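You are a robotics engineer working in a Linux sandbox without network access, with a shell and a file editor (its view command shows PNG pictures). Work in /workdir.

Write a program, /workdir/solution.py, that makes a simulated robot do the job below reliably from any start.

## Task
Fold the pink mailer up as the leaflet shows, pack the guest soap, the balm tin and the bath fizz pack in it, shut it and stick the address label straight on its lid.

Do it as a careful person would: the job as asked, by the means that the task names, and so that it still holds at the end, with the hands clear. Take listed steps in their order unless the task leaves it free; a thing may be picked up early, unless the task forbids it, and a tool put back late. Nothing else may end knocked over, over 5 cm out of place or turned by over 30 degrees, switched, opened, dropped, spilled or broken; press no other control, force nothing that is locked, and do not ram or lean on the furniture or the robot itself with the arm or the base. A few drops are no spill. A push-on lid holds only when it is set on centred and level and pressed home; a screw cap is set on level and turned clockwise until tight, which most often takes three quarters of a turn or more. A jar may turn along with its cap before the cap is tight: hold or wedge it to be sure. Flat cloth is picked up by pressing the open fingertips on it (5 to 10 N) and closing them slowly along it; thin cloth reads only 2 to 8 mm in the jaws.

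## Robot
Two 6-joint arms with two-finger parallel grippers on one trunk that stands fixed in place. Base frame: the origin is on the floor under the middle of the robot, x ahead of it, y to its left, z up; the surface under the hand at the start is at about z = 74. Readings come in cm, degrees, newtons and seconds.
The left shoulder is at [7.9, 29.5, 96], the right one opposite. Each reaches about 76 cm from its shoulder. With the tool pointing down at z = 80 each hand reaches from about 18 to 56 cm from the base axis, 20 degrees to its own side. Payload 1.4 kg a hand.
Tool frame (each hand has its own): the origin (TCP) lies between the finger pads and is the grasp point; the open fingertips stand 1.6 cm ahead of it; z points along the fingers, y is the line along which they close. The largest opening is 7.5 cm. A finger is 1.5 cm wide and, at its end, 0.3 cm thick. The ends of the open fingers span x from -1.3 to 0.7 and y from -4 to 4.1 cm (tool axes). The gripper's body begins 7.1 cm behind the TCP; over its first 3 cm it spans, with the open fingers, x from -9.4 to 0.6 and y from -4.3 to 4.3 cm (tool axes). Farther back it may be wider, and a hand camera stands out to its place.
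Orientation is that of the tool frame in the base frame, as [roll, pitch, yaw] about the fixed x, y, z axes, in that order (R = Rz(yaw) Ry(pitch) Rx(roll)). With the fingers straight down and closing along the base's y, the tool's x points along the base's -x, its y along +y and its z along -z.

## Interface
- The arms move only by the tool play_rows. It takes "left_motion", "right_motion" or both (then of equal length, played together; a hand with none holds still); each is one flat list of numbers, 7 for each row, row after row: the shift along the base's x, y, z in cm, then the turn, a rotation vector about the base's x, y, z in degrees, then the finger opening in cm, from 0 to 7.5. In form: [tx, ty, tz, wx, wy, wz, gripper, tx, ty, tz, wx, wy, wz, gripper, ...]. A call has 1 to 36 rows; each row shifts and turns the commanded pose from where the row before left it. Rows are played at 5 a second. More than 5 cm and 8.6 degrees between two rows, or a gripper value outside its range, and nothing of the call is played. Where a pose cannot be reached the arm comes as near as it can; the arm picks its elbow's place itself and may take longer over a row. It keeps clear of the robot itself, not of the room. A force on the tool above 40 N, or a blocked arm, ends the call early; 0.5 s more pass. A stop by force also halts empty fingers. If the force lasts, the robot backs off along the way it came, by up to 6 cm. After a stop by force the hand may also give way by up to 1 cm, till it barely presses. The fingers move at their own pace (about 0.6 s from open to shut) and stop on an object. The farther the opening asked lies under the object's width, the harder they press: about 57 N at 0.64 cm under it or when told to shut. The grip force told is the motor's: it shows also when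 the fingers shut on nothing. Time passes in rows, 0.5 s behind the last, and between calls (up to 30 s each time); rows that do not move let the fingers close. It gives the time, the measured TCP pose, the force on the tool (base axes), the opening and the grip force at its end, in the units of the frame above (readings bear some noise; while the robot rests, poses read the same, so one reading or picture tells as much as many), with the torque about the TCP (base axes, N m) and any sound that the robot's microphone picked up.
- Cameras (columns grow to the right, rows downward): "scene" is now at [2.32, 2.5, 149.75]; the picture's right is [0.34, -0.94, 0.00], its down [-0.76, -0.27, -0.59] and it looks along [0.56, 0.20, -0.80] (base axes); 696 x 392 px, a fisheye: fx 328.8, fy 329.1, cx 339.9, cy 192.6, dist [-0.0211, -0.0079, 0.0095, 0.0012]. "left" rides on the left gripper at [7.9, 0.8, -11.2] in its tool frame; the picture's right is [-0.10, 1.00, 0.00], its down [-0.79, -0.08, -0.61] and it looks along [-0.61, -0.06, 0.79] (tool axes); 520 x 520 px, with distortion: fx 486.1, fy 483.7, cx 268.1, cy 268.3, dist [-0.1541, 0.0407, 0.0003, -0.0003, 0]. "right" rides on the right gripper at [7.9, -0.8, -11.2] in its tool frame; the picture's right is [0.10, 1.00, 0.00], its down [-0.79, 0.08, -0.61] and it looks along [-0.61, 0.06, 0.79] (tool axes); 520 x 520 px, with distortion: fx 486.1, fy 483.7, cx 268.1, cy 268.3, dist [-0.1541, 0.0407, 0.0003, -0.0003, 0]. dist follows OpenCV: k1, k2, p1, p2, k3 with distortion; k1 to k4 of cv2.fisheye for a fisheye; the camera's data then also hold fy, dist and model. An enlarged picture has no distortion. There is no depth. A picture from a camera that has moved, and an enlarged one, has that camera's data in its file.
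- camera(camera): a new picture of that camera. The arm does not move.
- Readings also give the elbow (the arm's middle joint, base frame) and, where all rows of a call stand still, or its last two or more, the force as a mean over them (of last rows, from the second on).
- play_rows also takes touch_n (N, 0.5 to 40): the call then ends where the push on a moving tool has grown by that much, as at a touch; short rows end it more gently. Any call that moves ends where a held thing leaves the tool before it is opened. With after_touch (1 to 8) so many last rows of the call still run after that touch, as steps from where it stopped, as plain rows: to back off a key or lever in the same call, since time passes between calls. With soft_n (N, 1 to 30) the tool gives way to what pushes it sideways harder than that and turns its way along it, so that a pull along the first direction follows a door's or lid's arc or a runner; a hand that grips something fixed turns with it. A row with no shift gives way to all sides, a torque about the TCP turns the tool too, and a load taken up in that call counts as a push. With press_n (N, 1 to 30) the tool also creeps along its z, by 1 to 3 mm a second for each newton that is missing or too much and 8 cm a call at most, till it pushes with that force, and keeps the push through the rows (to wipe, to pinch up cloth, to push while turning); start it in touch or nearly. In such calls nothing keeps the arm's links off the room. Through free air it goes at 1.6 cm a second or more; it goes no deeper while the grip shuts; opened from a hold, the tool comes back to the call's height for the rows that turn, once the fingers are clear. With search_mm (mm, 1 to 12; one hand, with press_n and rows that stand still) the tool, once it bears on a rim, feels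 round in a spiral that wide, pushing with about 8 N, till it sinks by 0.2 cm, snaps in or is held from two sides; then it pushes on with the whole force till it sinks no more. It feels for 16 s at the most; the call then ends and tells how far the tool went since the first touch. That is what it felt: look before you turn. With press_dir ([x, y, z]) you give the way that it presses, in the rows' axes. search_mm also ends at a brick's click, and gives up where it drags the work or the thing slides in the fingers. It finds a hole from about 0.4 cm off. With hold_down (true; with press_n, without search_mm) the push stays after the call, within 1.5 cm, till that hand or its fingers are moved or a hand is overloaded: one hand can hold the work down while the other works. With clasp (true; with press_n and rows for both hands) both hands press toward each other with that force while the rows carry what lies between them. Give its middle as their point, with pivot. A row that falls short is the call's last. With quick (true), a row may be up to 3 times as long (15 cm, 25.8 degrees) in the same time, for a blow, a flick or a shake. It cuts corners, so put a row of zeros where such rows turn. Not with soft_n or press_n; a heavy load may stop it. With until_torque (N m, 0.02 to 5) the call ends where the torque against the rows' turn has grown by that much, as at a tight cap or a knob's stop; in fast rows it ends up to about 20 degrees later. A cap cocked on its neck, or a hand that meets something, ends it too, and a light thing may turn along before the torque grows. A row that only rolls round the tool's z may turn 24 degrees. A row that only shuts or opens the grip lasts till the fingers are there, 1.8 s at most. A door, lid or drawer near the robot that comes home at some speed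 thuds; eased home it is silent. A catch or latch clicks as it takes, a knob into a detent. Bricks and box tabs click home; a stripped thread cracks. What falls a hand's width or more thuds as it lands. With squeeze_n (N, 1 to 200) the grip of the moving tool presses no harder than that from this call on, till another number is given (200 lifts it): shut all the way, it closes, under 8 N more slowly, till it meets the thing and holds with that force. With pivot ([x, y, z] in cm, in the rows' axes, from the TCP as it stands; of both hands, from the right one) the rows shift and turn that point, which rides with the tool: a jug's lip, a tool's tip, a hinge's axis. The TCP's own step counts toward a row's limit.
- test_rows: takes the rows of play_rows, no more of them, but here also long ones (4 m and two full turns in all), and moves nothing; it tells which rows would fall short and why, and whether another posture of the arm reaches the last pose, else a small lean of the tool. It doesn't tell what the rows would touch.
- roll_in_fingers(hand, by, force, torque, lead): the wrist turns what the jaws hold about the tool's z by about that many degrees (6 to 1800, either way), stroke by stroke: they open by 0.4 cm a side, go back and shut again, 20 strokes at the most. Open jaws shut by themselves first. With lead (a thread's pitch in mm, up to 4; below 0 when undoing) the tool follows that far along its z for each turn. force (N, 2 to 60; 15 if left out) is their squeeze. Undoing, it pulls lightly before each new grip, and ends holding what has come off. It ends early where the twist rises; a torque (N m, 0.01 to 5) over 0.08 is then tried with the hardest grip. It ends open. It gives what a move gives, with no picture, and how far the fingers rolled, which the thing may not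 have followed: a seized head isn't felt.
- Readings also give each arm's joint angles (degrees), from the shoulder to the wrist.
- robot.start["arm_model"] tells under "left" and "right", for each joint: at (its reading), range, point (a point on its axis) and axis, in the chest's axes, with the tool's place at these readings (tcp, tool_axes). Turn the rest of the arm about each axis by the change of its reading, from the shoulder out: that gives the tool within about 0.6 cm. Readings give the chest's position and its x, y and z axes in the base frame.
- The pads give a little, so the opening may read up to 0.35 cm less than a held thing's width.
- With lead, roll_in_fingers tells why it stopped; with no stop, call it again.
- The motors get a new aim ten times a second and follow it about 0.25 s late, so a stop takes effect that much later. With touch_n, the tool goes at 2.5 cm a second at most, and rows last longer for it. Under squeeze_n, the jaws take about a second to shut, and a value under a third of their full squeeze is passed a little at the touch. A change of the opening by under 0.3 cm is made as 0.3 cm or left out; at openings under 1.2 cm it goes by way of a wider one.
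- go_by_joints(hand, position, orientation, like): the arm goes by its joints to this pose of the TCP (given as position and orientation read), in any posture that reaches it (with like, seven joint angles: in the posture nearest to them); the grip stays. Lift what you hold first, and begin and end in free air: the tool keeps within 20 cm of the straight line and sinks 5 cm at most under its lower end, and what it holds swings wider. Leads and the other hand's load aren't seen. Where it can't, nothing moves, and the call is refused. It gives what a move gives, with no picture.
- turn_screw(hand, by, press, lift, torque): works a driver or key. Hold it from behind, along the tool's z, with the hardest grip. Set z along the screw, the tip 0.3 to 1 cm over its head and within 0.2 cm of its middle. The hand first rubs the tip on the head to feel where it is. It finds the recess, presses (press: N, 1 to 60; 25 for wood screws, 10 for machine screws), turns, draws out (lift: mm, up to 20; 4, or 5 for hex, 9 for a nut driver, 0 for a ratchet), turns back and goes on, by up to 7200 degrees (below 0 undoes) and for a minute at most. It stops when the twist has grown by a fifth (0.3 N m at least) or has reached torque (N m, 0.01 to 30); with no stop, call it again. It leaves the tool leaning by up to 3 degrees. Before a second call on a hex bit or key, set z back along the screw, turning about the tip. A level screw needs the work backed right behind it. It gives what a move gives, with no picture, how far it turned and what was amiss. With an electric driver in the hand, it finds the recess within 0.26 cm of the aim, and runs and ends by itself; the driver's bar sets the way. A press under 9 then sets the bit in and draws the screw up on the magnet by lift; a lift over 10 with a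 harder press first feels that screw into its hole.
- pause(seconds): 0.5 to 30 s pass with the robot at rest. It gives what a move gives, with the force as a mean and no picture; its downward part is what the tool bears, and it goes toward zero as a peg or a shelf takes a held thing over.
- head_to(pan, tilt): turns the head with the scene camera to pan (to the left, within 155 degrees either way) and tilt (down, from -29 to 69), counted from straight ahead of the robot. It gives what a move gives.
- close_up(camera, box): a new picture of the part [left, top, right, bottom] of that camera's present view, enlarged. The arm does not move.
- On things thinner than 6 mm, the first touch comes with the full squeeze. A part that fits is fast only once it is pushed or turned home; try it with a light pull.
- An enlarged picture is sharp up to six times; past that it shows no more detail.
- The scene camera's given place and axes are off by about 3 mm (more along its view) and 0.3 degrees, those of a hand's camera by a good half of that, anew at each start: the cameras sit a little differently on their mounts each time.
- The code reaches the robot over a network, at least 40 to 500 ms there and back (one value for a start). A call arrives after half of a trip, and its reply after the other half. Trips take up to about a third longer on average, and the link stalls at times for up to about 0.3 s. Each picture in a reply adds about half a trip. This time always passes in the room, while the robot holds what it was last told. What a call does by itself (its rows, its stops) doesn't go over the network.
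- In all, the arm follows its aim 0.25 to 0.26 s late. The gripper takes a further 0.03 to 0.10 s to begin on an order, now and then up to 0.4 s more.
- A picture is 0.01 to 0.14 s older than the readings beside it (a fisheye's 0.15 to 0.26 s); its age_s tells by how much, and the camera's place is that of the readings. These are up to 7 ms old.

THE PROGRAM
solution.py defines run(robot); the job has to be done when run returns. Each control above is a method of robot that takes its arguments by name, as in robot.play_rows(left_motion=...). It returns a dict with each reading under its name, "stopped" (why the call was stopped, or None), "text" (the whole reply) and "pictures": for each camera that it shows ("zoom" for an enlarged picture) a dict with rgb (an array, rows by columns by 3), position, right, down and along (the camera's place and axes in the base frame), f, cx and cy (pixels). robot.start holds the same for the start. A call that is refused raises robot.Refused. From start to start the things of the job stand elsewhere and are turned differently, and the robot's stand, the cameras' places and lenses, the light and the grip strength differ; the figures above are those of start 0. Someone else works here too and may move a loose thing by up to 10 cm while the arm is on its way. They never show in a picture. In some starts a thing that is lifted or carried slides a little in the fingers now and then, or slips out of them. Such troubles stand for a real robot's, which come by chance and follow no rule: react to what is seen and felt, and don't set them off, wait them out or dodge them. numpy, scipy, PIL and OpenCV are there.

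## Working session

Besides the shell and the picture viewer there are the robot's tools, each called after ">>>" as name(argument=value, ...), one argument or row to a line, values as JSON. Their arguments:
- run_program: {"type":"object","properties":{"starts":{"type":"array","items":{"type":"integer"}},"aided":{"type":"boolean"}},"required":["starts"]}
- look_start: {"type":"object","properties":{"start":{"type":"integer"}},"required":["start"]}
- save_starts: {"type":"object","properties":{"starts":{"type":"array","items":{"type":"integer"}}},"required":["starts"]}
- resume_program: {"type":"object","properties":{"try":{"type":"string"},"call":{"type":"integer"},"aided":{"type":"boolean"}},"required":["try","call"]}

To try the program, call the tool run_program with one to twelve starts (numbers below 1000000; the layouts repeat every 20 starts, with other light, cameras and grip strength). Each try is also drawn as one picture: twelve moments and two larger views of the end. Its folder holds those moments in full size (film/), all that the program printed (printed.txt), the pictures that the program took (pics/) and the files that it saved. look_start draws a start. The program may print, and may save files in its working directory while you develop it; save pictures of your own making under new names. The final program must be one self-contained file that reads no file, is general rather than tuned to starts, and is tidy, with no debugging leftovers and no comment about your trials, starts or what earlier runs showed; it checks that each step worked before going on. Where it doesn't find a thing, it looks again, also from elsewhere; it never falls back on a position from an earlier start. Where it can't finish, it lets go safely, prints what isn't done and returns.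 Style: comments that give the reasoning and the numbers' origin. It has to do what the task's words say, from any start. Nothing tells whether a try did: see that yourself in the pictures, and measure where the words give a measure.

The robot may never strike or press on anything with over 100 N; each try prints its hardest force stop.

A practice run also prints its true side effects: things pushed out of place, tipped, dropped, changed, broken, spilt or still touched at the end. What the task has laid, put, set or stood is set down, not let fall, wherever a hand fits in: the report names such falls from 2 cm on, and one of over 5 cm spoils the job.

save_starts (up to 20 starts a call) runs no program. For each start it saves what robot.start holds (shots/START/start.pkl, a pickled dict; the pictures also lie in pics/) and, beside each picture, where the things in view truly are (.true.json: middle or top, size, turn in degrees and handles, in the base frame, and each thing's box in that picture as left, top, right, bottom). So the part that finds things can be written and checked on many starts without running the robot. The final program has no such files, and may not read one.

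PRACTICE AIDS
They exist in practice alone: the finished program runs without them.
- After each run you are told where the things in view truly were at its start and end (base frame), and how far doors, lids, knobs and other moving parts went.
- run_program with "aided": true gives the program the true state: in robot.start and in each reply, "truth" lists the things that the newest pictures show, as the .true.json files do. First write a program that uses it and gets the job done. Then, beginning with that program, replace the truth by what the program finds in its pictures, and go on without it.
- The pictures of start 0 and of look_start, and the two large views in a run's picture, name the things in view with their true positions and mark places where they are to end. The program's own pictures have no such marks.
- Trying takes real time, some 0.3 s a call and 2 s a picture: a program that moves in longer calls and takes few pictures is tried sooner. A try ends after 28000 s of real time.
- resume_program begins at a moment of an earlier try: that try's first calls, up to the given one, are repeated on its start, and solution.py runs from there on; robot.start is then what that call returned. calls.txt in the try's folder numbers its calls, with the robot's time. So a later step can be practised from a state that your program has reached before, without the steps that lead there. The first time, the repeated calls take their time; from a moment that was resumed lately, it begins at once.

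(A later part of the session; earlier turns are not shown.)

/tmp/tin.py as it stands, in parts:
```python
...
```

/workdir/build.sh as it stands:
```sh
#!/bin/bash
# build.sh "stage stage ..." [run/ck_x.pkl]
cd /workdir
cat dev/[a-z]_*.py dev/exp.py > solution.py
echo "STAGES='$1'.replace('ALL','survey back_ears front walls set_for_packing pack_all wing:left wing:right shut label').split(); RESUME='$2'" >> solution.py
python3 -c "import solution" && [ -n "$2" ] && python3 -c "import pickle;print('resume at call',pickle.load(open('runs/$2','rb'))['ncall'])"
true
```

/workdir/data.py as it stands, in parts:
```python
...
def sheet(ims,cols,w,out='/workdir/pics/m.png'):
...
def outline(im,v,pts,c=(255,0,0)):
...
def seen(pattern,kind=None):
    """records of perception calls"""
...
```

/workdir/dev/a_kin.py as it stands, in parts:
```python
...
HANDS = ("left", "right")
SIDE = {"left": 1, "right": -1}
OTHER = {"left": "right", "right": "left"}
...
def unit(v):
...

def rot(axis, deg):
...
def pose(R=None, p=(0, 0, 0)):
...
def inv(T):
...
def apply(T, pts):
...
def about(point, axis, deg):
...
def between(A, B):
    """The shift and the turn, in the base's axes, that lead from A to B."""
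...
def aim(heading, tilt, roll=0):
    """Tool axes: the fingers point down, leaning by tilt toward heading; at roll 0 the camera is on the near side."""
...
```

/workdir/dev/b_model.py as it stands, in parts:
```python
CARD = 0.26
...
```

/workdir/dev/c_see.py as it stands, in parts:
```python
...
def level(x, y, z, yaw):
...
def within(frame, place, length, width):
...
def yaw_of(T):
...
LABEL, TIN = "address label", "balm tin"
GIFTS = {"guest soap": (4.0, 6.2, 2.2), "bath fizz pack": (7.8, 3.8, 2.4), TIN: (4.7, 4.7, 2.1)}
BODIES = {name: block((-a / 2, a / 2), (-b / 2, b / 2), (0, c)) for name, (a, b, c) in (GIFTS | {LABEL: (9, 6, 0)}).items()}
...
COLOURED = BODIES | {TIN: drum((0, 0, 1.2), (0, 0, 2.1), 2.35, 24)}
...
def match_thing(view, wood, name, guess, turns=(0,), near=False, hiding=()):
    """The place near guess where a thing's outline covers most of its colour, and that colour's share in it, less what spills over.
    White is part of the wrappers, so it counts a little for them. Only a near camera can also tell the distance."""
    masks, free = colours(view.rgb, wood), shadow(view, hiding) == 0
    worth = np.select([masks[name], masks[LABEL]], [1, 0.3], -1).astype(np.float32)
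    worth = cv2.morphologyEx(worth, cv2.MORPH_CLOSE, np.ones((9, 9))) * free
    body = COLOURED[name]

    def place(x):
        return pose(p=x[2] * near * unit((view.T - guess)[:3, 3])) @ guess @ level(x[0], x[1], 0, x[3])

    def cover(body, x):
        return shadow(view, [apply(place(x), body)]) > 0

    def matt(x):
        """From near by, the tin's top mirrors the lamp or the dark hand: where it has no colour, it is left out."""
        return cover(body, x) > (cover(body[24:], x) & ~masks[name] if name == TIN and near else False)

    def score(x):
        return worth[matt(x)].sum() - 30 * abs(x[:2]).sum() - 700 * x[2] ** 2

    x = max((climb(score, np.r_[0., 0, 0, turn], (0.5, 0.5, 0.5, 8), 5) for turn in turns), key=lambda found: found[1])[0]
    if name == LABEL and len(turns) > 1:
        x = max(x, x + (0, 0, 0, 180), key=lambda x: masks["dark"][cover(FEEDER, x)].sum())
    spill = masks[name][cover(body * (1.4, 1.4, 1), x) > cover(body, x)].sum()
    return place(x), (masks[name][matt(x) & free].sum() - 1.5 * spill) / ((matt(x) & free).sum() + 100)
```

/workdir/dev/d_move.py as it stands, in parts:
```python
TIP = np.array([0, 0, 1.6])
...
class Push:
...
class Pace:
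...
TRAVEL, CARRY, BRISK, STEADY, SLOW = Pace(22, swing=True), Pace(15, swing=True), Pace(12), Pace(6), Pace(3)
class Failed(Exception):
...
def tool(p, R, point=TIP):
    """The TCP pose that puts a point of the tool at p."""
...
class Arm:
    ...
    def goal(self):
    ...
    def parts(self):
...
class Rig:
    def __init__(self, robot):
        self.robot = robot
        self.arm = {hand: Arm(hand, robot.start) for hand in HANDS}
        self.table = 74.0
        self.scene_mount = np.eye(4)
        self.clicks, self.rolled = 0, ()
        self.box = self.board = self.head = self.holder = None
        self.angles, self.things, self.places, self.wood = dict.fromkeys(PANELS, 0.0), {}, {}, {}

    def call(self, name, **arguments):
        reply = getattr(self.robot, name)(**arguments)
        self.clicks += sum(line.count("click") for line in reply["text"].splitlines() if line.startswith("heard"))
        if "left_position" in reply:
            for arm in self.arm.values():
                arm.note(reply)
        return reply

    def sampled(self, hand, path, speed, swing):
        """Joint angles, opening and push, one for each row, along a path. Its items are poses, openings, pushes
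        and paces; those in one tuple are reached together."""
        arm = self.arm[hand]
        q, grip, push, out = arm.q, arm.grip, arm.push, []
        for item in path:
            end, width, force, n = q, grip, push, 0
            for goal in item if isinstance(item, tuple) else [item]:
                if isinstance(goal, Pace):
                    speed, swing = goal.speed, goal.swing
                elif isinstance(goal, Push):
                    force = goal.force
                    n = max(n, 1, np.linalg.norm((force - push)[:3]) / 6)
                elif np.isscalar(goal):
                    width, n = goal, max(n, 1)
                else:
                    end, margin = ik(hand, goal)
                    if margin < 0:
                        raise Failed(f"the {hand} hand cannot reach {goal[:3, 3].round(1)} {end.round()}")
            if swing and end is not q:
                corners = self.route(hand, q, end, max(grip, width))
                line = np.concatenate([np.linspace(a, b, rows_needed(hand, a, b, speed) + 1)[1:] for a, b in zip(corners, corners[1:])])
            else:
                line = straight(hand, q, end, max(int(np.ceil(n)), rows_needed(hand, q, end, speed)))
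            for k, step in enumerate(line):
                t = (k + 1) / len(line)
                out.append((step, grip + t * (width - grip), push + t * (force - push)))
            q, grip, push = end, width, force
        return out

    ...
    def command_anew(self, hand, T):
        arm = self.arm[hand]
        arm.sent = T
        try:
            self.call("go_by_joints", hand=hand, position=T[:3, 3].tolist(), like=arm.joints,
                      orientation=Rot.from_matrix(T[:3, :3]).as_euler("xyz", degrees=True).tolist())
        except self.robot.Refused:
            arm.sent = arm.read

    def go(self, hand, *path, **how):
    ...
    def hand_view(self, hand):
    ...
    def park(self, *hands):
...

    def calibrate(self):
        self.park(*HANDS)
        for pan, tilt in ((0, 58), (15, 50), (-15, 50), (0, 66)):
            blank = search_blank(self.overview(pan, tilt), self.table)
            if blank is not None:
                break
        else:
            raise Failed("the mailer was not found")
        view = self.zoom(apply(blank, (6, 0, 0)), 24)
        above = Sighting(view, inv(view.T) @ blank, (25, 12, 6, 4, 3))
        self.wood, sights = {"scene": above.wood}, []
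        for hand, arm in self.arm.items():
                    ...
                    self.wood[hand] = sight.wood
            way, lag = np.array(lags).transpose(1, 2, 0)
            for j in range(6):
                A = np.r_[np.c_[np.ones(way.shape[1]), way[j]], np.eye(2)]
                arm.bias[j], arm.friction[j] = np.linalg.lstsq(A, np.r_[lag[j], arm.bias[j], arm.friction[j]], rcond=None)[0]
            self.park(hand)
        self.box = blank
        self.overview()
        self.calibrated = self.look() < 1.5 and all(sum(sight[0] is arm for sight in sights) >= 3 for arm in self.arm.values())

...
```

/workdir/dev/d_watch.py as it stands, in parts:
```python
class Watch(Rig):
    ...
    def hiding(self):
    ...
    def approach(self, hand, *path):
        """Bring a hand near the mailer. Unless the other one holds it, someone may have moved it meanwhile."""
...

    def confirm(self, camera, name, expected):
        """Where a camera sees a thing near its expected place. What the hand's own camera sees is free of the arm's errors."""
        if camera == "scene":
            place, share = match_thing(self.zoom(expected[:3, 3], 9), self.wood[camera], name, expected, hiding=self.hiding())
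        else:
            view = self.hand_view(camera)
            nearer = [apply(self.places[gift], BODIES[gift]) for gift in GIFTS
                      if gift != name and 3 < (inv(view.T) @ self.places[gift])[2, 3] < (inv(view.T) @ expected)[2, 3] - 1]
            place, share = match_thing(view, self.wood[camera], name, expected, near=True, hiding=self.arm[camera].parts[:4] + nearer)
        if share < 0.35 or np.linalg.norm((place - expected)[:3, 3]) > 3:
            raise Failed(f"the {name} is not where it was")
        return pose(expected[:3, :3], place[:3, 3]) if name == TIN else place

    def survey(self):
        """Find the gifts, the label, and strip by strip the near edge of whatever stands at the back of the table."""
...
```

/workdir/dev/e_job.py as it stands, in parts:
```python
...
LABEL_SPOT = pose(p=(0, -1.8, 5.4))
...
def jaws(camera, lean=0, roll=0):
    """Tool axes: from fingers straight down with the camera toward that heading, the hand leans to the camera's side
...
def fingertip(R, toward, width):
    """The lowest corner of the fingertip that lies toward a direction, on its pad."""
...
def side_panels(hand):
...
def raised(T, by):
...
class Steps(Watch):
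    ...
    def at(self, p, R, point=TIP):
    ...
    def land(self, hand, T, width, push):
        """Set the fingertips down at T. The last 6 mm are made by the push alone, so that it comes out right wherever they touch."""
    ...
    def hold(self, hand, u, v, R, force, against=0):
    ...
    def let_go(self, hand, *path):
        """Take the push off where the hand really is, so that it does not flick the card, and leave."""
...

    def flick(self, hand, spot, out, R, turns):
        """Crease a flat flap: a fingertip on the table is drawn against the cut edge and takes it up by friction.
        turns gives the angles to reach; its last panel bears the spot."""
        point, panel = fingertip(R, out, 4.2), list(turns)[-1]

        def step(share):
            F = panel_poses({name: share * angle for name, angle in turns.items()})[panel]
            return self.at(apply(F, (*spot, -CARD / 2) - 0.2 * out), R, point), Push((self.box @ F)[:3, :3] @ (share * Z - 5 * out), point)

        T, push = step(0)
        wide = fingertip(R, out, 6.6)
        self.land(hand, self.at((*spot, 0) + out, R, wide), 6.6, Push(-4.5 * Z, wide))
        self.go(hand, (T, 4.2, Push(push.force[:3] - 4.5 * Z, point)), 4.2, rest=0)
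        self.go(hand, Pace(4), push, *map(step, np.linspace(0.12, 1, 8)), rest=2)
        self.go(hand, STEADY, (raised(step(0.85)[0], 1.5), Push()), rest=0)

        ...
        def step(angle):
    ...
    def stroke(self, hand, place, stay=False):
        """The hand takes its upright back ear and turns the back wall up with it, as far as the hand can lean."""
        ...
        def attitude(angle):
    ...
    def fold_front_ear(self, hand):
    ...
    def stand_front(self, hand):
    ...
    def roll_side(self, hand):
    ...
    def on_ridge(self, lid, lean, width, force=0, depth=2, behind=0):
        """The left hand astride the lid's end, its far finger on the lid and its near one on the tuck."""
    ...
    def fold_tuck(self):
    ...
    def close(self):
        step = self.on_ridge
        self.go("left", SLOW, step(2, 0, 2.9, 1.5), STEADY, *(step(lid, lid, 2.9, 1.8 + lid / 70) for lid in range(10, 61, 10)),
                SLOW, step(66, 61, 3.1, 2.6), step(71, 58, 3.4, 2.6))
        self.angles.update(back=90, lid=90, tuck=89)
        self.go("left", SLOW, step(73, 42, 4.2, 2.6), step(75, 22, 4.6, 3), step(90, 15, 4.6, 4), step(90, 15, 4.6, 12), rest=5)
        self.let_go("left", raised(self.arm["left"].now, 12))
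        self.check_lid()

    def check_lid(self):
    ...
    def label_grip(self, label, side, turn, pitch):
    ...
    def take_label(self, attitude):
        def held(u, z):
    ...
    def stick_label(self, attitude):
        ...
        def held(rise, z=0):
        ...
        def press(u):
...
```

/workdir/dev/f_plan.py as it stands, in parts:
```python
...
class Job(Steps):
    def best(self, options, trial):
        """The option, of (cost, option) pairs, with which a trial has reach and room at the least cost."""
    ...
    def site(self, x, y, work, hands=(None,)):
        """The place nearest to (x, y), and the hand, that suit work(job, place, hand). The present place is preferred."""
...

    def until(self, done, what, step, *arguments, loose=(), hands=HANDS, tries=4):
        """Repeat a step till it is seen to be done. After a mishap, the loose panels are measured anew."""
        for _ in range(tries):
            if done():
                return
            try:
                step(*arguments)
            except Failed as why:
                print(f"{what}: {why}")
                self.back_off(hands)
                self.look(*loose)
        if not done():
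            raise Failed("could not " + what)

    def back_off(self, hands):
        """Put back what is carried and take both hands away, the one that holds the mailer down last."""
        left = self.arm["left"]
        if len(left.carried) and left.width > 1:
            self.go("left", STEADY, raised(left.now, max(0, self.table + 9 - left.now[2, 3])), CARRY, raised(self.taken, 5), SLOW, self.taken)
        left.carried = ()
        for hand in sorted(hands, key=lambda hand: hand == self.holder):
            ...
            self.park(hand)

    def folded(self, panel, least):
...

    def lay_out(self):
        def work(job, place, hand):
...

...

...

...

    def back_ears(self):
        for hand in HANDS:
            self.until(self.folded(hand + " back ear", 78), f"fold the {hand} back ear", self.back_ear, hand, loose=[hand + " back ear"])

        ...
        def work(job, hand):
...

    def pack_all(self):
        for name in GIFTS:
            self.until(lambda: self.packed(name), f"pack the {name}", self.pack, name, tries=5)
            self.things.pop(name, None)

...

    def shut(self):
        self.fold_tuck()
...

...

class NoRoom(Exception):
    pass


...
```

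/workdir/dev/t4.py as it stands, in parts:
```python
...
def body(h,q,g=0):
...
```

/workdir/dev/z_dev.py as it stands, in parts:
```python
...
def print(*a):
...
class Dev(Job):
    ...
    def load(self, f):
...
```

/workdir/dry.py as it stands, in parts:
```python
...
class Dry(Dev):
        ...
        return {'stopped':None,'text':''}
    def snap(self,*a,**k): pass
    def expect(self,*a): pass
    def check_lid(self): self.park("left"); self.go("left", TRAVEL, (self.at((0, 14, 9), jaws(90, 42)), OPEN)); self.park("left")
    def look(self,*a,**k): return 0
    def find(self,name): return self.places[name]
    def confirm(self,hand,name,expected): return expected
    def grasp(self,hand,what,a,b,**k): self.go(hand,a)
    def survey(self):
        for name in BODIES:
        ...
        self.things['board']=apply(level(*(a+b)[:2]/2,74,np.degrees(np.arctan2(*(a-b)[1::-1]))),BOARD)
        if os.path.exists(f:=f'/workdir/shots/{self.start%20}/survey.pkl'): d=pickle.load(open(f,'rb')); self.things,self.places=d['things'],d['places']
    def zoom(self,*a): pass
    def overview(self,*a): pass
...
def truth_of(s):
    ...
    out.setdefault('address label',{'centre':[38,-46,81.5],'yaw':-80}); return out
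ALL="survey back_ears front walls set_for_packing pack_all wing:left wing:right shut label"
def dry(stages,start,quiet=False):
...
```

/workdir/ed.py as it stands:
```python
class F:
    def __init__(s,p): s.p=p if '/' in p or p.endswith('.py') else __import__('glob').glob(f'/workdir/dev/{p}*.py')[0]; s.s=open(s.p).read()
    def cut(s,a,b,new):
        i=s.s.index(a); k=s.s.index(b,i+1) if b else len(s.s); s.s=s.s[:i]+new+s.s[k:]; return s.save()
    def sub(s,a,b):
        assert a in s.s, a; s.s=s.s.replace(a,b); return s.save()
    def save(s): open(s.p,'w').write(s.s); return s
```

```bash
cd /workdir && PYTHONPATH=. python3 - <<'E'
from ed import F
e=F('e_')
e.cut('    def stand_front','    def hold_wall','''    def stand_front(self, hand):
        s, other = SIDE[hand], OTHER[hand]
        R = jaws(100 * s, 38)
        self.hold(other, -1, -3.5 * s, jaws(-100 * s, 32), 22)
        self.go(hand, TRAVEL, (self.at((-9.5, 6 * s, 9), R), 0), BRISK, self.at((-9.5, 4 * s, 4), R), STEADY,
                (self.at((-6, 4 * s, 4), R), Push(5 * self.box[:3, 0])), rest=4)
        self.go(hand, (self.at((-8.5, 4 * s, 4.3), R), Push()), BRISK, self.at((-8.5, 8 * s, 10), R), rest=0)
        self.angles["front"] = 87
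        self.let_go(other, raised(self.arm[other].now, 9))
        self.park(*HANDS)
        self.look("front")

''')
e.sub('''            if not self.rolled:
                self.stand_front(hand)
''','')
e.sub('''    def roll_side(self, hand):
''','''    def roll_side(self, hand):
        self.expect(self.rolled or self.angles["front"] > 79, "the front wall leans out")
''')
e.sub('''(7.2, 8, 20, 5, 3, -1.5),
                     (5.4, 7.2, 18, 5.2, 2.2, -2.6)]''','''(7.2, 8, 20, 5, 3, -1.5),
                     (5.4, 7.2, 18, 5.2, 2.2, -2.6), (4.7, 5.7, 15, 5, 1.2, -3.2)]''')
e.sub("marks = [(11, 5.8, 35, 5, 1, 0), (7.3, 6.4, 30, 5, 2, 0), (5, 6.2, 22, 5, 2.5, -1)]","marks = [(11, 5.8, 35, 5, 1, 0), (7.3, 6.4, 35, 5.2, 2, -0.3), (5, 6.1, 29, 5.2, 2.3, -1.3), (4.7, 5.4, 20, 5, 1.2, -3.2)]")
e.sub("marks + [(4.7, 5.7, 15, 5, 1.2, -3.2), (4.7, 4,","marks + [(4.7, 4,")
e.sub('''np.linspace(0.125, 1, 8)], stride=2.5, limit=2)
''','''np.linspace(0.125, 1, 8)], stride=2.5, limit=2)
        self.expect(apply(self.arm[hand].now, TIP)[2] < self.table + 3.5, "the inner wall has not gone down")
''')
e.cut('''        for _ in range(3):
            self.go("right", CARRY, held(pitch, 6)''','''        press(2.5)''','''        self.look()
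        for _ in range(3):
            unhidden, spot = self.box, self.box @ LABEL_SPOT
            self.go("right", CARRY, held(pitch, 6), STEADY, held(5, 4), rest=3)
            if self.look() < 2:
                self.box = unhidden
                break
        expected = arm.now @ inv(self.label_grip(np.eye(4), *attitude[:2], 0))
        droop = about((-1.5, 0, 0), Y, 7)
        skew = inv(expected @ droop) @ self.confirm("scene", LABEL, expected @ droop)
        self.go("right", STEADY, held(pitch, 3), SLOW, held(pitch, 1.5), *map(held, np.linspace(pitch, 5, 4)))
''')
e.sub('spot, arm, R = self.box @ LABEL_SPOT, self.arm["right"], jaws(100, 45)','arm, R = self.arm["right"], jaws(100, 45)')
e.sub("LABEL_SPOT = pose(p=(0, -1.8, 5.4))","LABEL_SPOT = pose(p=(0, -1.9, 5.4))")
f=F('f_')
f.sub('''                job.fold_front_ear(hand)

''','''                job.fold_front_ear(hand)
            job.stand_front("left")

''')
f.sub('''    def front(self):''','''    def upright_front(self):
        def nudge():
            self.stand_front(*self.best([(0, [hand]) for hand in HANDS], lambda job, option: job.stand_front(*option)))

        self.until(self.folded("front", 82), "stand the front wall up", nudge, loose=["front"])

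    def front(self):''')
f.sub('''loose=["front", hand + " front ear"])
''','''loose=["front", hand + " front ear"])
        self.angles["front"] = min(self.angles["front"], 80)
''')
f.sub('loose = ["back"] * (count == 1)','loose = ["back", "front"] * (count == 1)')
f.sub("job.roll_side, hand, loose=side_panels(hand), hands","job.roll_side, hand, loose=side_panels(hand) + (\"front\",), hands")
f.sub('''        work(self, *self.site(41, 0,''','''        if not self.rolled:
            self.upright_front()
        work(self, *self.site(41, 0,''')
E
time python3 dry.py ALL 11; python3 - <<'E'
from PIL import Image
import glob
ims=[Image.open(glob.glob(f'/workdir/shots/{s}/pics/*scene.png')[0]) for s in (2,22)]
o=Image.new('RGB',(1392,784*2))
for k,i in enumerate(ims): o.paste(i.resize((1392,784),Image.LANCZOS),(0,784*k))
o.save('/workdir/pics/m.png')
E
```

```text
   best pack_all 0.9 (0, 0, 0) {'mailer': 0.6}
   best wing:right 1.7 (48.0, 1.0, 0, None) {}
11 survey t=3 
   back_ears t=82 
   front t=230 hands=2.0[5, 4]@98 cmd trunk=2.4[6]@56 trunk=2.8[4]@56 card=-1.8[2, 14]@86
   walls t=336 hands=0.4[4, 6]@104 cmd hands=1.1[11, 11]@125 cmd trunk=3.2[9]@127 card=-3.3[2, 7]@152
   set_for_packing t=342 card=-0.5[2, 13]@154
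   pack_all t=417 card=-0.7[9, 10]@165 stuff=0.5[0, 3]@158
   wing:left t=465 cmd trunk=1.5[9]@186 card=-1.3[3, 10]@198
   wing:right t=517 cmd trunk=1.5[9]@206 card=-2.7[6, 10]@207
   shut t=581 card=-0.5[2, 3]@229 joint=6.7[3]@230
   label t=632 cmd hands=0.3[3, 0]@245 card=0.2[3, 3]@245 stuff=0.9[0, 0]@240 joint=6.8[5]@246
real	0m15.721s
user	0m15.863s
sys	0m0.044s
```

View /workdir/pics/m.png

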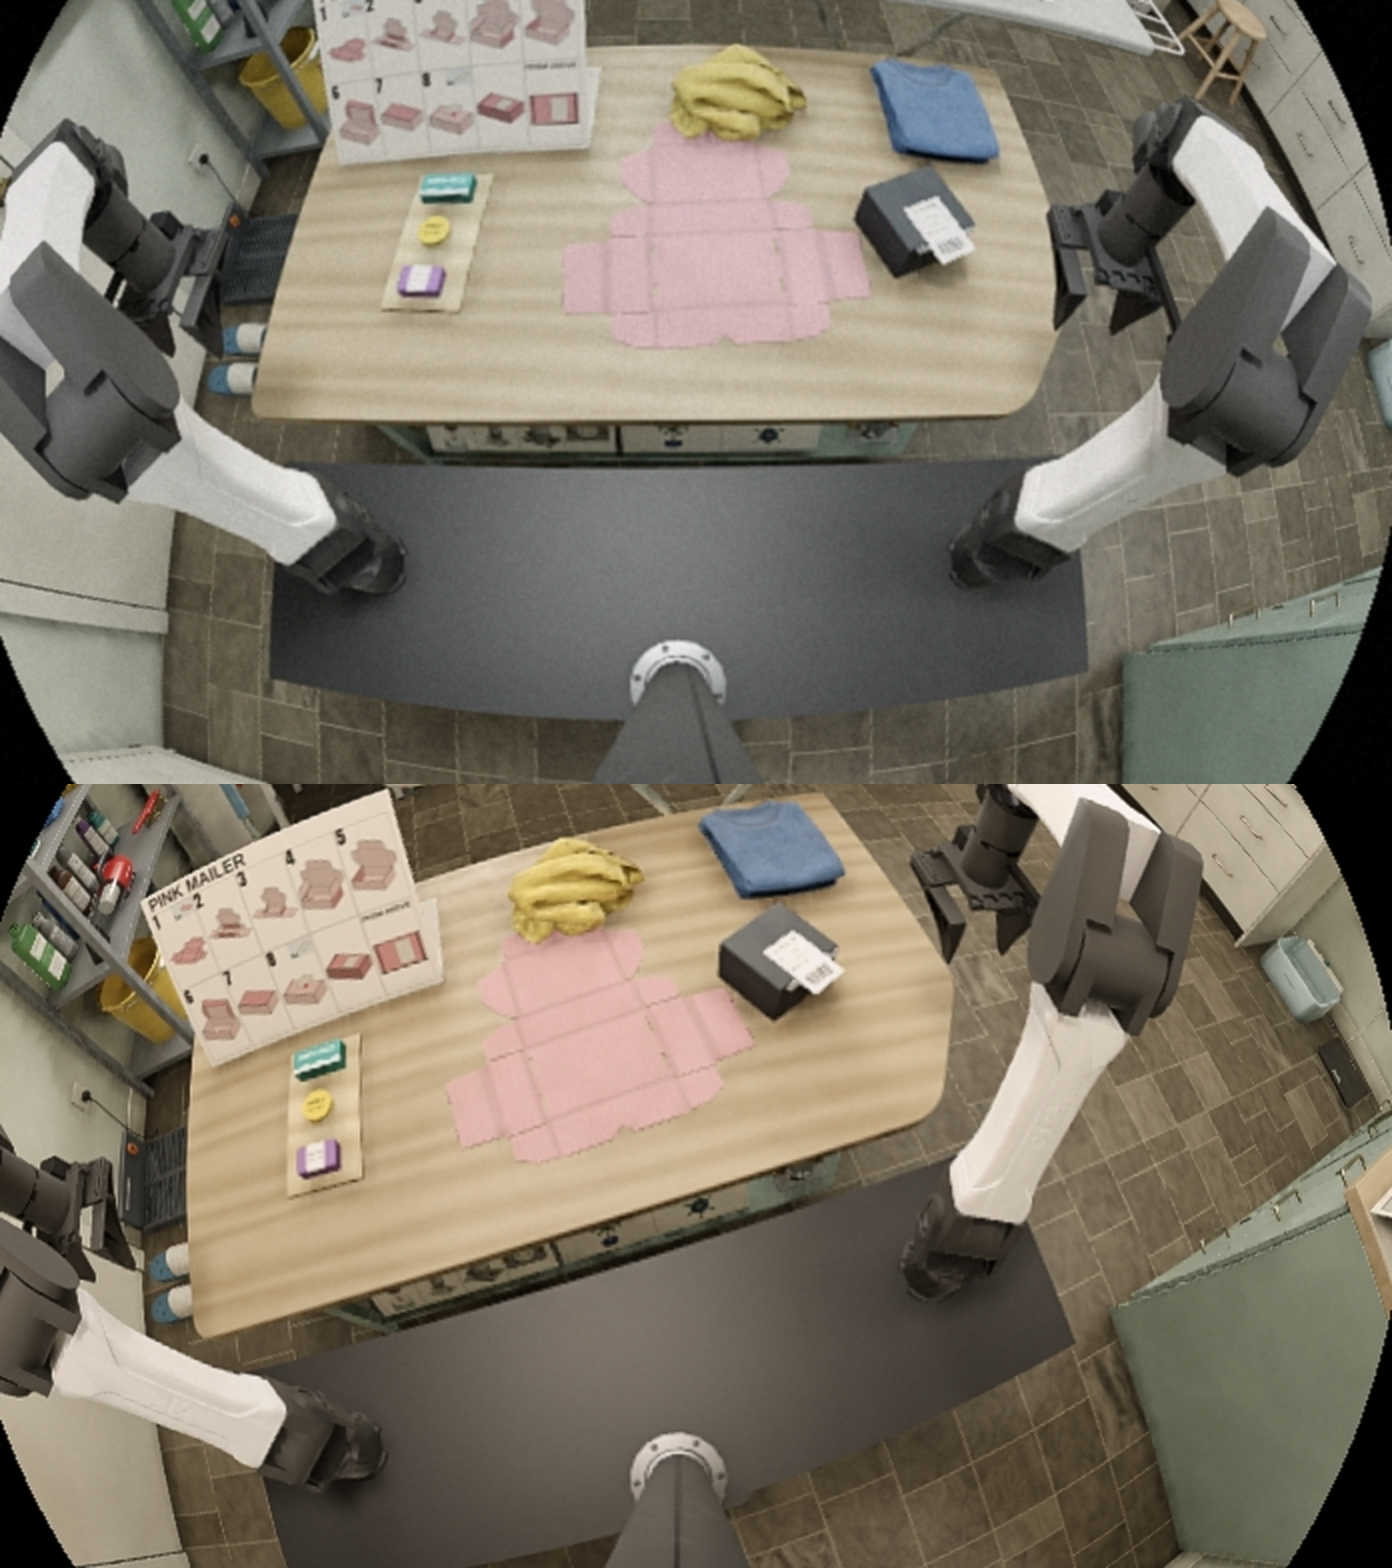

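```bash
cd /workdir && ls shots/*/survey.pkl | cut -d/ -f2 | sort -n | tr '\n' ' '; cat > /tmp/ov.py <<'E'
exec(open('/workdir/data.py').read())
for s in range(20):
    f=f'/workdir/shots/{s}/survey.pkl'
    T=truth_of(s); b=level(*T['pink mailer']['centre'][:2],74,T['pink mailer']['yaw']+90)
    tee=[(n,apply(inv(b),t['centre']).round(1),t.get('size')) for n,t in T.items() if 'tee' in n or 'shirt' in n]
    if not os.path.exists(f): print(s,'none',tee); continue
    d=pickle.load(open(f,'rb'))
    E=np.array([apply(inv(d['box']),b[:2].mean(0)) for n,b in d['things'].items() if n.startswith('clutter')])
    print(s,[p[:2].round(1).tolist() for p in E if p[0]<29 and abs(p[1])<12],tee[:1])
E
python3 /tmp/ov.py; ./D ALL 6 2
```

```text
0 1 3 5 8 9 10 11 15 17 0 [] []
1 [] []
2 none []
3 [[28.2, -11.2]] []
4 none []
5 [] []
6 none []
7 none []
8 [[23.0, -11.2], [27.9, 4.1], [28.6, 8.1]] []
9 [[28.3, -9.1], [27.2, -5.2], [27.7, 11.0]] []
10 [] []
11 [] []
12 none []
13 none []
14 none []
15 [] []
16 none []
17 [[28.4, 4.7], [27.1, 8.5]] []
18 none []
19 none []
2: best back_ears 1.5 (((0, 14.5), (0, -14.5)), 115) {feeder: 1.5} best pack_all 1.2 (180, -6, 0) {} route left 14.0 -1.3 best wing:right 1.7 (48.0, 1.0, 0, None) {}
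6: best back_ears 1.1 (((15, 6), (0, -14.5)), 115) {board: 0.1} best back_ears 1.0 (((3, 9), (0, -14.5)), 95) {feeder: 0.2} best front 1.9 (38.0, 8.0, 0, right) {feeder: 0.1} best front 1.9 (38.0, 8.0, 0, right) {feeder: 0.1, board: 0.0} best front 1.0 (37.9, 7.9, 0, right) {feeder: 0.1} best front 1.0 (37.9, 7.9, 0, right) {feeder: 0.1} best walls 1.6 (43.0, 6.0, 0, left) {} best pack_all 1.2 (180, 0, 0) {bath: 0.7} best pack_all 2.9 (180, 6, -16) {} best wing:right 1.7 (48.0, 1.0, 0, None) {} best label 10.9 (-1, (0), 57, 33) {trunk: 8.5}
```

```bash
cd /workdir && for s in 4 13 14 16 18; do cp runs/107_start$s/ck_survey.pkl shots/$s/survey.pkl; done; for s in 7 12; do cp runs/106_start$s/ck_survey.pkl shots/$s/survey.pkl; done; cat > /tmp/inbox.py <<'E'
exec(open('/workdir/data.py').read())
ims=[]
for d in seen(sys.argv[1],'thing'):
    if d.name==LABEL or d.k.get('rise') or d.k.get('near') or not within(d.box,d.guess,6,9) or d.stage=='survey': continue
    place,share=d.result
    t=d.truth.get(d.name)
    print(d.run,d.n,d.name[:9],round(share,2),'seen',apply(inv(d.box),place[:3,3])[:2].round(1),round(yaw_of(inv(d.box)@place)),'true',apply(inv(d.tbox),t['centre'])[:2].round(1),round((t['yaw']+90*('soap' in d.name)-yaw_of(d.tbox)+90)%180-90))
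    im=d.view.rgb.copy(); outline(im,d.view,apply(place,COLOURED[d.name]),(255,0,0)); ims.append(im)
sheet(ims,6,260)
E
python3 /tmp/inbox.py '107_*'
```

```text
107_start0 272 guest soa 0.61 seen [ 1.5 -1.8] -2 true [ 1.7 -1.7] -2
107_start0 287 bath fizz 0.62 seen [2.1 3.8] -1 true [1.2 3.7] -1
107_start0 302 balm tin 0.91 seen [-1.2 -1.8] 6 true [-1.4 -1.8] -10
107_start13 322 guest soa 0.6 seen [ 3.1 -2.1] -1 true [ 3.3 -2.3] 1
107_start13 337 bath fizz 0.63 seen [1.4 3.6] 0 true [1.6 3.5] -1
107_start14 272 guest soa 0.61 seen [ 3.2 -2.1] -4 true [ 3.2 -2. ] -5
107_start14 287 bath fizz 0.63 seen [2.2 3.8] -1 true [1.4 3.8] -2
107_start14 302 balm tin 0.9 seen [-0.9 -2.1] -4 true [-0.9 -1.9] -37
107_start16 247 guest soa 0.61 seen [ 3.  -2.1] 0 true [ 3.1 -2.2] 0
107_start16 262 bath fizz 0.71 seen [1.2 3.9] 0 true [1.4 3.9] -1
107_start16 291 balm tin 0.85 seen [-2.4 -1.8] 7 true [-2.2 -1.7] 68
107_start18 306 guest soa 0.62 seen [ 3.3 -1.6] 0 true [ 3.4 -1.7] -1
107_start18 321 bath fizz 0.62 seen [1.1 3.8] -1 true [1.4 3.7] -2
107_start18 336 balm tin 0.91 seen [-1.  -1.9] -3 true [-0.9 -1.9] -47
107_start4 245 guest soa 0.61 seen [ 2.9 -2.2] -1 true [ 3.  -2.1] -2
107_start4 260 bath fizz 0.64 seen [1.5 3.6] 1 true [1.6 3.6] -1
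107_start4 275 balm tin 0.91 seen [-1.7 -1.9] 11 true [-1.6 -1.9] -63
```

View /workdir/pics/m.png

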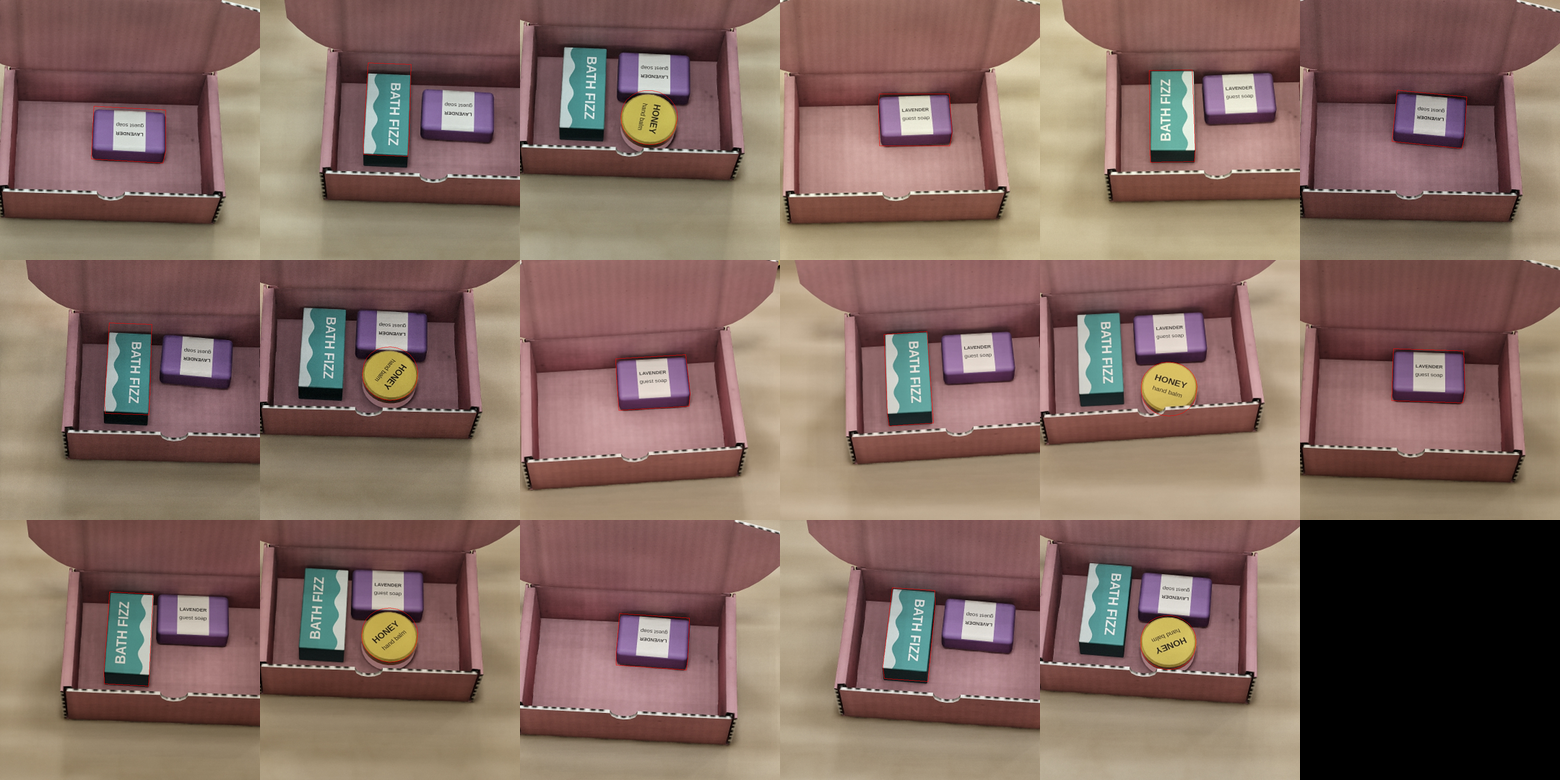

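```bash
cd /workdir && PYTHONPATH=. python3 - <<'E'
from ed import F
F('c_see').sub("        return pose(p=x[2] * near * unit((view.T - guess)[:3, 3])) @ guess @ level(x[0], x[1], 0, x[3])","        return pose(p=axes @ x[:3]) @ guess @ pose(rot(Z, x[3]))").sub('''    body = COLOURED[name]
''','''    body, ray = COLOURED[name], unit((guess - view.T)[:3, 3])
    across = unit(np.cross(ray, Z))
    axes = np.c_[across, np.cross(across, ray), ray] if near else guess[:3, :3] * (1, 1, 0)
''')
w=F('d_watch')
w.cut('    def confirm','    def survey','''    def seen_at(self, camera, name, expected):
        """Where a camera sees a thing near its expected place, if it does. What the hand's own camera sees is free of the arm's errors."""
        if camera == "scene":
            place, share = match_thing(self.zoom(expected[:3, 3], 9), self.wood[camera], name, expected, hiding=self.hiding())
        else:
            view = self.hand_view(camera)
            nearer = [apply(self.places[gift], BODIES[gift]) for gift in GIFTS
                      if gift != name and 3 < (inv(view.T) @ self.places[gift])[2, 3] < (inv(view.T) @ expected)[2, 3] - 1]
            place, share = match_thing(view, self.wood[camera], name, expected, near=True, hiding=self.arm[camera].parts[:4] + nearer)
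        if share > 0.35 and np.linalg.norm((place - expected)[:3, 3] / (3, 3, 1.2)) < 1:
            return pose(expected[:3, :3], place[:3, 3]) if name == TIN else place

    def confirm(self, camera, name, expected):
        place = self.seen_at(camera, name, expected)
        if place is None:
            raise Failed(f"the {name} is not where it should be")
        return place

''')
F('z_').cut('    def confirm','    def snap','''    def seen_at(self, hand, name, expected):
        T = Job.seen_at(self, hand, name, expected); print('   confirm', self.ncall, name.split()[1], T if T is None else between(expected, T)[[0, 1, 2, 5]].round(1)); return T
''')
F('dry.py').sub('def confirm(self,hand,name,expected): return expected','def seen_at(self,hand,name,expected): return expected')
m=F('d_move')
m.sub('''        reply = getattr(self.robot, name)(**arguments)
''','''        try:
            reply = getattr(self.robot, name)(**arguments)
        except self.robot.Refused as why:
            raise Failed(f"{name} was refused: {why}") from why
''').sub('''        except self.robot.Refused:
            arm.sent''','''        except Failed:
            arm.sent''')
m.sub('''                    if margin < 0:
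                        raise Failed(f"the {hand} hand cannot reach {goal[:3, 3].round(1)} {end.round()}")
''','''                    if margin < -2.5:
                        raise Failed(f"the {hand} hand cannot reach {goal[:3, 3].round(1)}")
''')
m.sub('''    def calibrate(self):
        self.park(*HANDS)
''','''    def calibrate(self):
        self.park(*HANDS)
        self.scene_mount = np.eye(4)
''').sub("        self.calibrated = self.look()","        return self.look()")
e=F('e_')
e.sub('''    def flick(''','''    def pull_free(self, edge, hand, heading, roll):
        """Something lies on the blank's far end, up to edge. One hand keeps it back while the other draws the blank from under it."""
        other, R = OTHER[hand], jaws(-120 * SIDE[hand], 35)
        point, stop = fingertip(R, X, 0), tool(edge + 2 * Z, aim(heading, 52, roll))
        back = pose(p=self.box[:3, :3] @ (-4, 0, 3)) @ stop
        self.approach(hand, (back, 0))
        self.go(hand, STEADY, stop)
        self.land(other, self.at((3, 0, CARD), R, point), 2, Push(-12 * Z, point))
        self.go(other, Pace(5), Push(self.box[:3, :3] @ (-5.5, 0, -12), point), self.at((-10, 0, CARD), R, point), rest=2)
        self.box = self.box @ pose(p=-7 * X)
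        self.let_go(other, raised(self.arm[other].now, 7))
        self.go(hand, STEADY, back, rest=0)
        self.park(*HANDS)
        self.look()

    def flick(''')
e.sub('''        skew = inv(expected @ droop) @ self.confirm("scene", LABEL, expected @ droop)
''','''        if (seen := self.seen_at("scene", LABEL, expected @ droop)) is not None:
            skew = inv(expected @ droop) @ seen
        elif self.seen_at("scene", LABEL, self.places[LABEL]) is not None:
            self.label_attitude = None
            raise Failed("the label has stayed on its feeder")
''').sub('''        press(2.5)
''','''        self.label_attitude = None
        press(2.5)
''').sub('''        self.park("left")
        self.look()
        self.places[LABEL] = self.confirm("scene", LABEL, self.box @ LABEL_SPOT)''','''        self.park("left")''')
e.sub('''    def check_lid''','''    def press_lid(self):
        self.approach("left", self.on_ridge(45, 22, 4.6))
        self.go("left", STEADY, self.on_ridge(70, 22, 4.6), rest=0)
        self.press_home()

    def press_home(self):
        self.go("left", SLOW, self.on_ridge(90, 15, 4.6, 4), self.on_ridge(90, 15, 4.6, 12), rest=5)
        self.let_go("left", raised(self.arm["left"].now, 12))
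        self.check_lid()

    def check_lid''').sub(''', step(75, 22, 4.6, 3), step(90, 15, 4.6, 4), step(90, 15, 4.6, 12), rest=5)
        self.let_go("left", raised(self.arm["left"].now, 12))
        self.check_lid()
''',''', step(75, 22, 4.6, 3), rest=0)
        self.press_home()
''')
f=F('f_')
f.cut('    def until','    def back_off','''    def attempt(self, what, step, *arguments, loose=(), hands=HANDS):
        """Try a step. After a mishap the hands go away and the loose panels are measured anew."""
        try:
            step(*arguments)
        except Failed as why:
            print(f"Mishap while trying to {what}: {why}.")
            self.back_off(hands)
            self.look(*loose)

    def until(self, done, what, *step, tries=4, **how):
        """Repeat a step till it is seen to be done."""
        for _ in range(tries):
            if not done():
                self.attempt(what, *step, **how)
        if not done():
            raise Failed("could not " + what)

''')
f.sub('''    def lay_out(self):''','''    def prepare(self):
        for _ in range(3):
            try:
                if self.calibrate():
                    return self.survey()
            except Failed as why:
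                print(f"Mishap while looking around: {why}.")
        raise Failed("could not make out the things on the table")

    def covered_edges(self):
        """Points on the near edge of the clutter that lie over the flat lid or tuck."""
        edges = [body[:2].mean(0) for name, body in self.things.items() if name.startswith("clutter")]
        return [p for p in edges if within(self.box, pose(p=p), 25.5, 7) or within(self.box, pose(p=p), 19, 11)]

    def uncover(self):
        edge = np.mean(self.covered_edges(), axis=0)
        options = [(abs(heading) / 60, (hand, heading, roll)) for hand in HANDS for heading in (-40, -20, 0, 20, 40) for roll in (-90, -60, 60, 90)]
        self.pull_free(edge, *self.best(options, lambda job, option: job.pull_free(edge, *option)))

    def lay_out(self):''')
f.sub('''    def back_ears(self):
''','''    def back_ears(self):
        self.until(lambda: not self.covered_edges(), "pull the mailer free", self.uncover)
''')
f.sub('''    def pack_all(self):
''','''    def pack_all(self):
        self.attempt("set the box out for packing", self.set_for_packing)
''')
f.cut('    def shut(self)','class NoRoom','''    def wings(self):
        for hand in HANDS:
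            self.until(self.folded(hand + " wing", 79), f"fold the {hand} wing", self.wing, hand, loose=[hand + " wing"], tries=3)

    def shut(self):
        if self.angles["lid"] > 62:
            self.press_lid()
        else:
            self.fold_tuck()
            self.close()

    def lid(self):
        self.until(self.folded("lid", 83), "shut the lid", self.shut, loose=["lid", "tuck"])

    def move_label(self):
        if self.label_attitude is None:
            self.expect(not within(self.box, self.find(LABEL), 9, 12), "the label has come down askew")
            options = [(abs(turn - 20 * side) / 60 + abs(first - 33) / 12 + abs(second - 33) / 12, ((side, turn, first), (side, turn, second)))
                       for side in (1, -1) for turn in side * np.arange(-90, 31, 10) for first in (25, 33, 41, 49, 57) for second in (33, 41, 49)]
            taking, sticking = self.best(options, lambda job, option: (job.take_label(option[0]), job.stick_label(option[1])))
            self.take_label(taking)
            self.label_attitude = sticking
        self.stick_label(self.label_attitude)

    def labelled(self):
        self.look()
        return self.seen_at("scene", LABEL, self.box @ LABEL_SPOT) is not None

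    def label(self):
        self.until(self.labelled, "stick the label on", self.move_label, tries=3)
        off = inv(self.box @ LABEL_SPOT) @ self.confirm("scene", LABEL, self.box @ LABEL_SPOT)
        self.expect(abs(yaw_of(off)) < 8 and abs(off[0, 3]) < 1.5, "the label does not sit straight on the lid")


''')
f.sub('''    def confirm(self, camera''','''    def seen_at(self, camera''')
f.sub('''            if not done():
                self.attempt(what, *step, **how)''','''            if done():
                return
            self.attempt(what, *step, **how)''')
m.sub("self.box = self.board = self.head = self.holder = None","self.box = self.board = self.head = self.holder = self.label_attitude = None")
A='back_ears front walls pack_all wings lid label'
F('/workdir/build.sh').sub('survey back_ears front walls set_for_packing pack_all wing:left wing:right shut label',A)
F('dry.py').sub('survey back_ears front walls set_for_packing pack_all wing:left wing:right shut label','survey '+A).sub('    def zoom','    def labelled(self): self.nl=getattr(self,"nl",0)+1; return self.nl>1\n    def zoom').sub("        if os.path.exists(f:=","        if self.start==2: self.things|={f'clutter {k}':np.array([(x+back,y+left,74+up) for back,up in ((0,0),(0,2),(3,7),(16,27),(20,0)) for left in (0,4)]) for k,(x,y) in enumerate(((68.5,-4),(68,-8),(69,-12),(71,-16)))}\n        if os.path.exists(f:=")
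E
python3 /tmp/tin.py | grep -v "107_start13 3[56]" | cut -c5- | grep -E "soa|fizz" | sed 's/old \[[^]]*\]//' | head -14; python3 dry.py ALL 2
```

```text
start0 260 guest soa 0.74 0.74  new [0.2 0.6 0.3] true [ 0.1 -0.3 -0. ]
start0 267 guest soa 0.67 0.8  new [ 0.  -0.3  0.3] true [-0.6 -0.2  0.4]
start0 275 bath fizz 0.8 0.8  new [0.2 0.1 0.1] true [ 0.1 -0.2 -0. ]
start0 282 bath fizz 0.65 0.66  new [-0.  -0.   0.1] true [-0.1 -0.1  0. ]
start13 310 guest soa 0.72 0.73  new [ 0.6  0.2 -0.3] true [ 0.1 -0.2 -0. ]
start13 317 guest soa 0.81 0.82  new [ 0.3  0.1 -0.1] true [-0.2 -0.1  0. ]
start13 325 bath fizz 0.82 0.81  new [ 0.3 -0.2 -0.3] true [ 0.  -0.1 -0. ]
start13 332 bath fizz 0.78 0.78  new [ 0.1 -0.  -0. ] true [-0.  -0.1  0.1]
start14 260 guest soa 0.71 0.73  new [ 0.1  0.5 -0.2] true [-0.3 -0.2  0. ]
start14 267 guest soa 0.79 0.79  new [ 0.2 -0.2 -0. ] true [-0.3 -0.3  0.2]
start14 275 bath fizz 0.72 0.73  new [ 0.1 -0.5 -0.3] true [-0.2 -0.1  0. ]
start14 282 bath fizz 0.64 0.65  new [-0.1 -0.1 -0.1] true [-0.3 -0.2  0. ]
start16 235 guest soa 0.73 0.73  new [ 0.5 -0.2 -0.1] true [-0.1 -0.3 -0. ]
start16 242 guest soa 0.78 0.79  new [0.1 0.1 0. ] true [-0.6 -0.1  0.1]
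   nominal back_ears 0.0 {'feeder': 1.5, 'clutter': 5.8, 'hands': 4.0, 'reach': 0.5}
   nominal back_ears 0.0 {'feeder': 1.5, 'clutter': 5.8, 'hands': 3.6}
   best back_ears 8.0 ('left', -20, 90) {'feeder': 1.5, 'clutter': 5.8, 'hands': 0.4}
   best pack_all 1.2 (180, -6, 0) {}
   route left 14.0 -1.3
   best wings 1.7 (48.0, 1.0, 0, None) {}
2 survey t=3 
   back_ears t=161 hands=1.3[9, 6]@6 cmd hands=1.3[9, 11]@5 stuff=-0.7[1, 6]@3
   front t=308 hands=2.0[5, 4]@120 cmd trunk=2.4[6]@78 trunk=2.8[4]@78 card=-1.8[2, 14]@108
   walls t=414 hands=0.4[4, 6]@126 cmd hands=1.1[11, 11]@147 cmd trunk=3.2[9]@149 card=-3.3[2, 7]@174
   pack_all t=492 cmd trunk=3.9[9]@183 trunk=4.2[9]@183 card=-0.5[2, 13]@176 stuff=0.5[0, 2]@189
   wings t=592 cmd trunk=1.5[9]@208 card=-2.7[6, 10]@229
   lid t=657 card=-0.5[2, 3]@251 stuff=1.8[0, 0]@253 joint=6.7[3]@252
   label t=707 cmd hands=0.3[3, 0]@268 card=0.2[3, 3]@268 stuff=0.9[0, 0]@263 joint=6.8[5]@269
```

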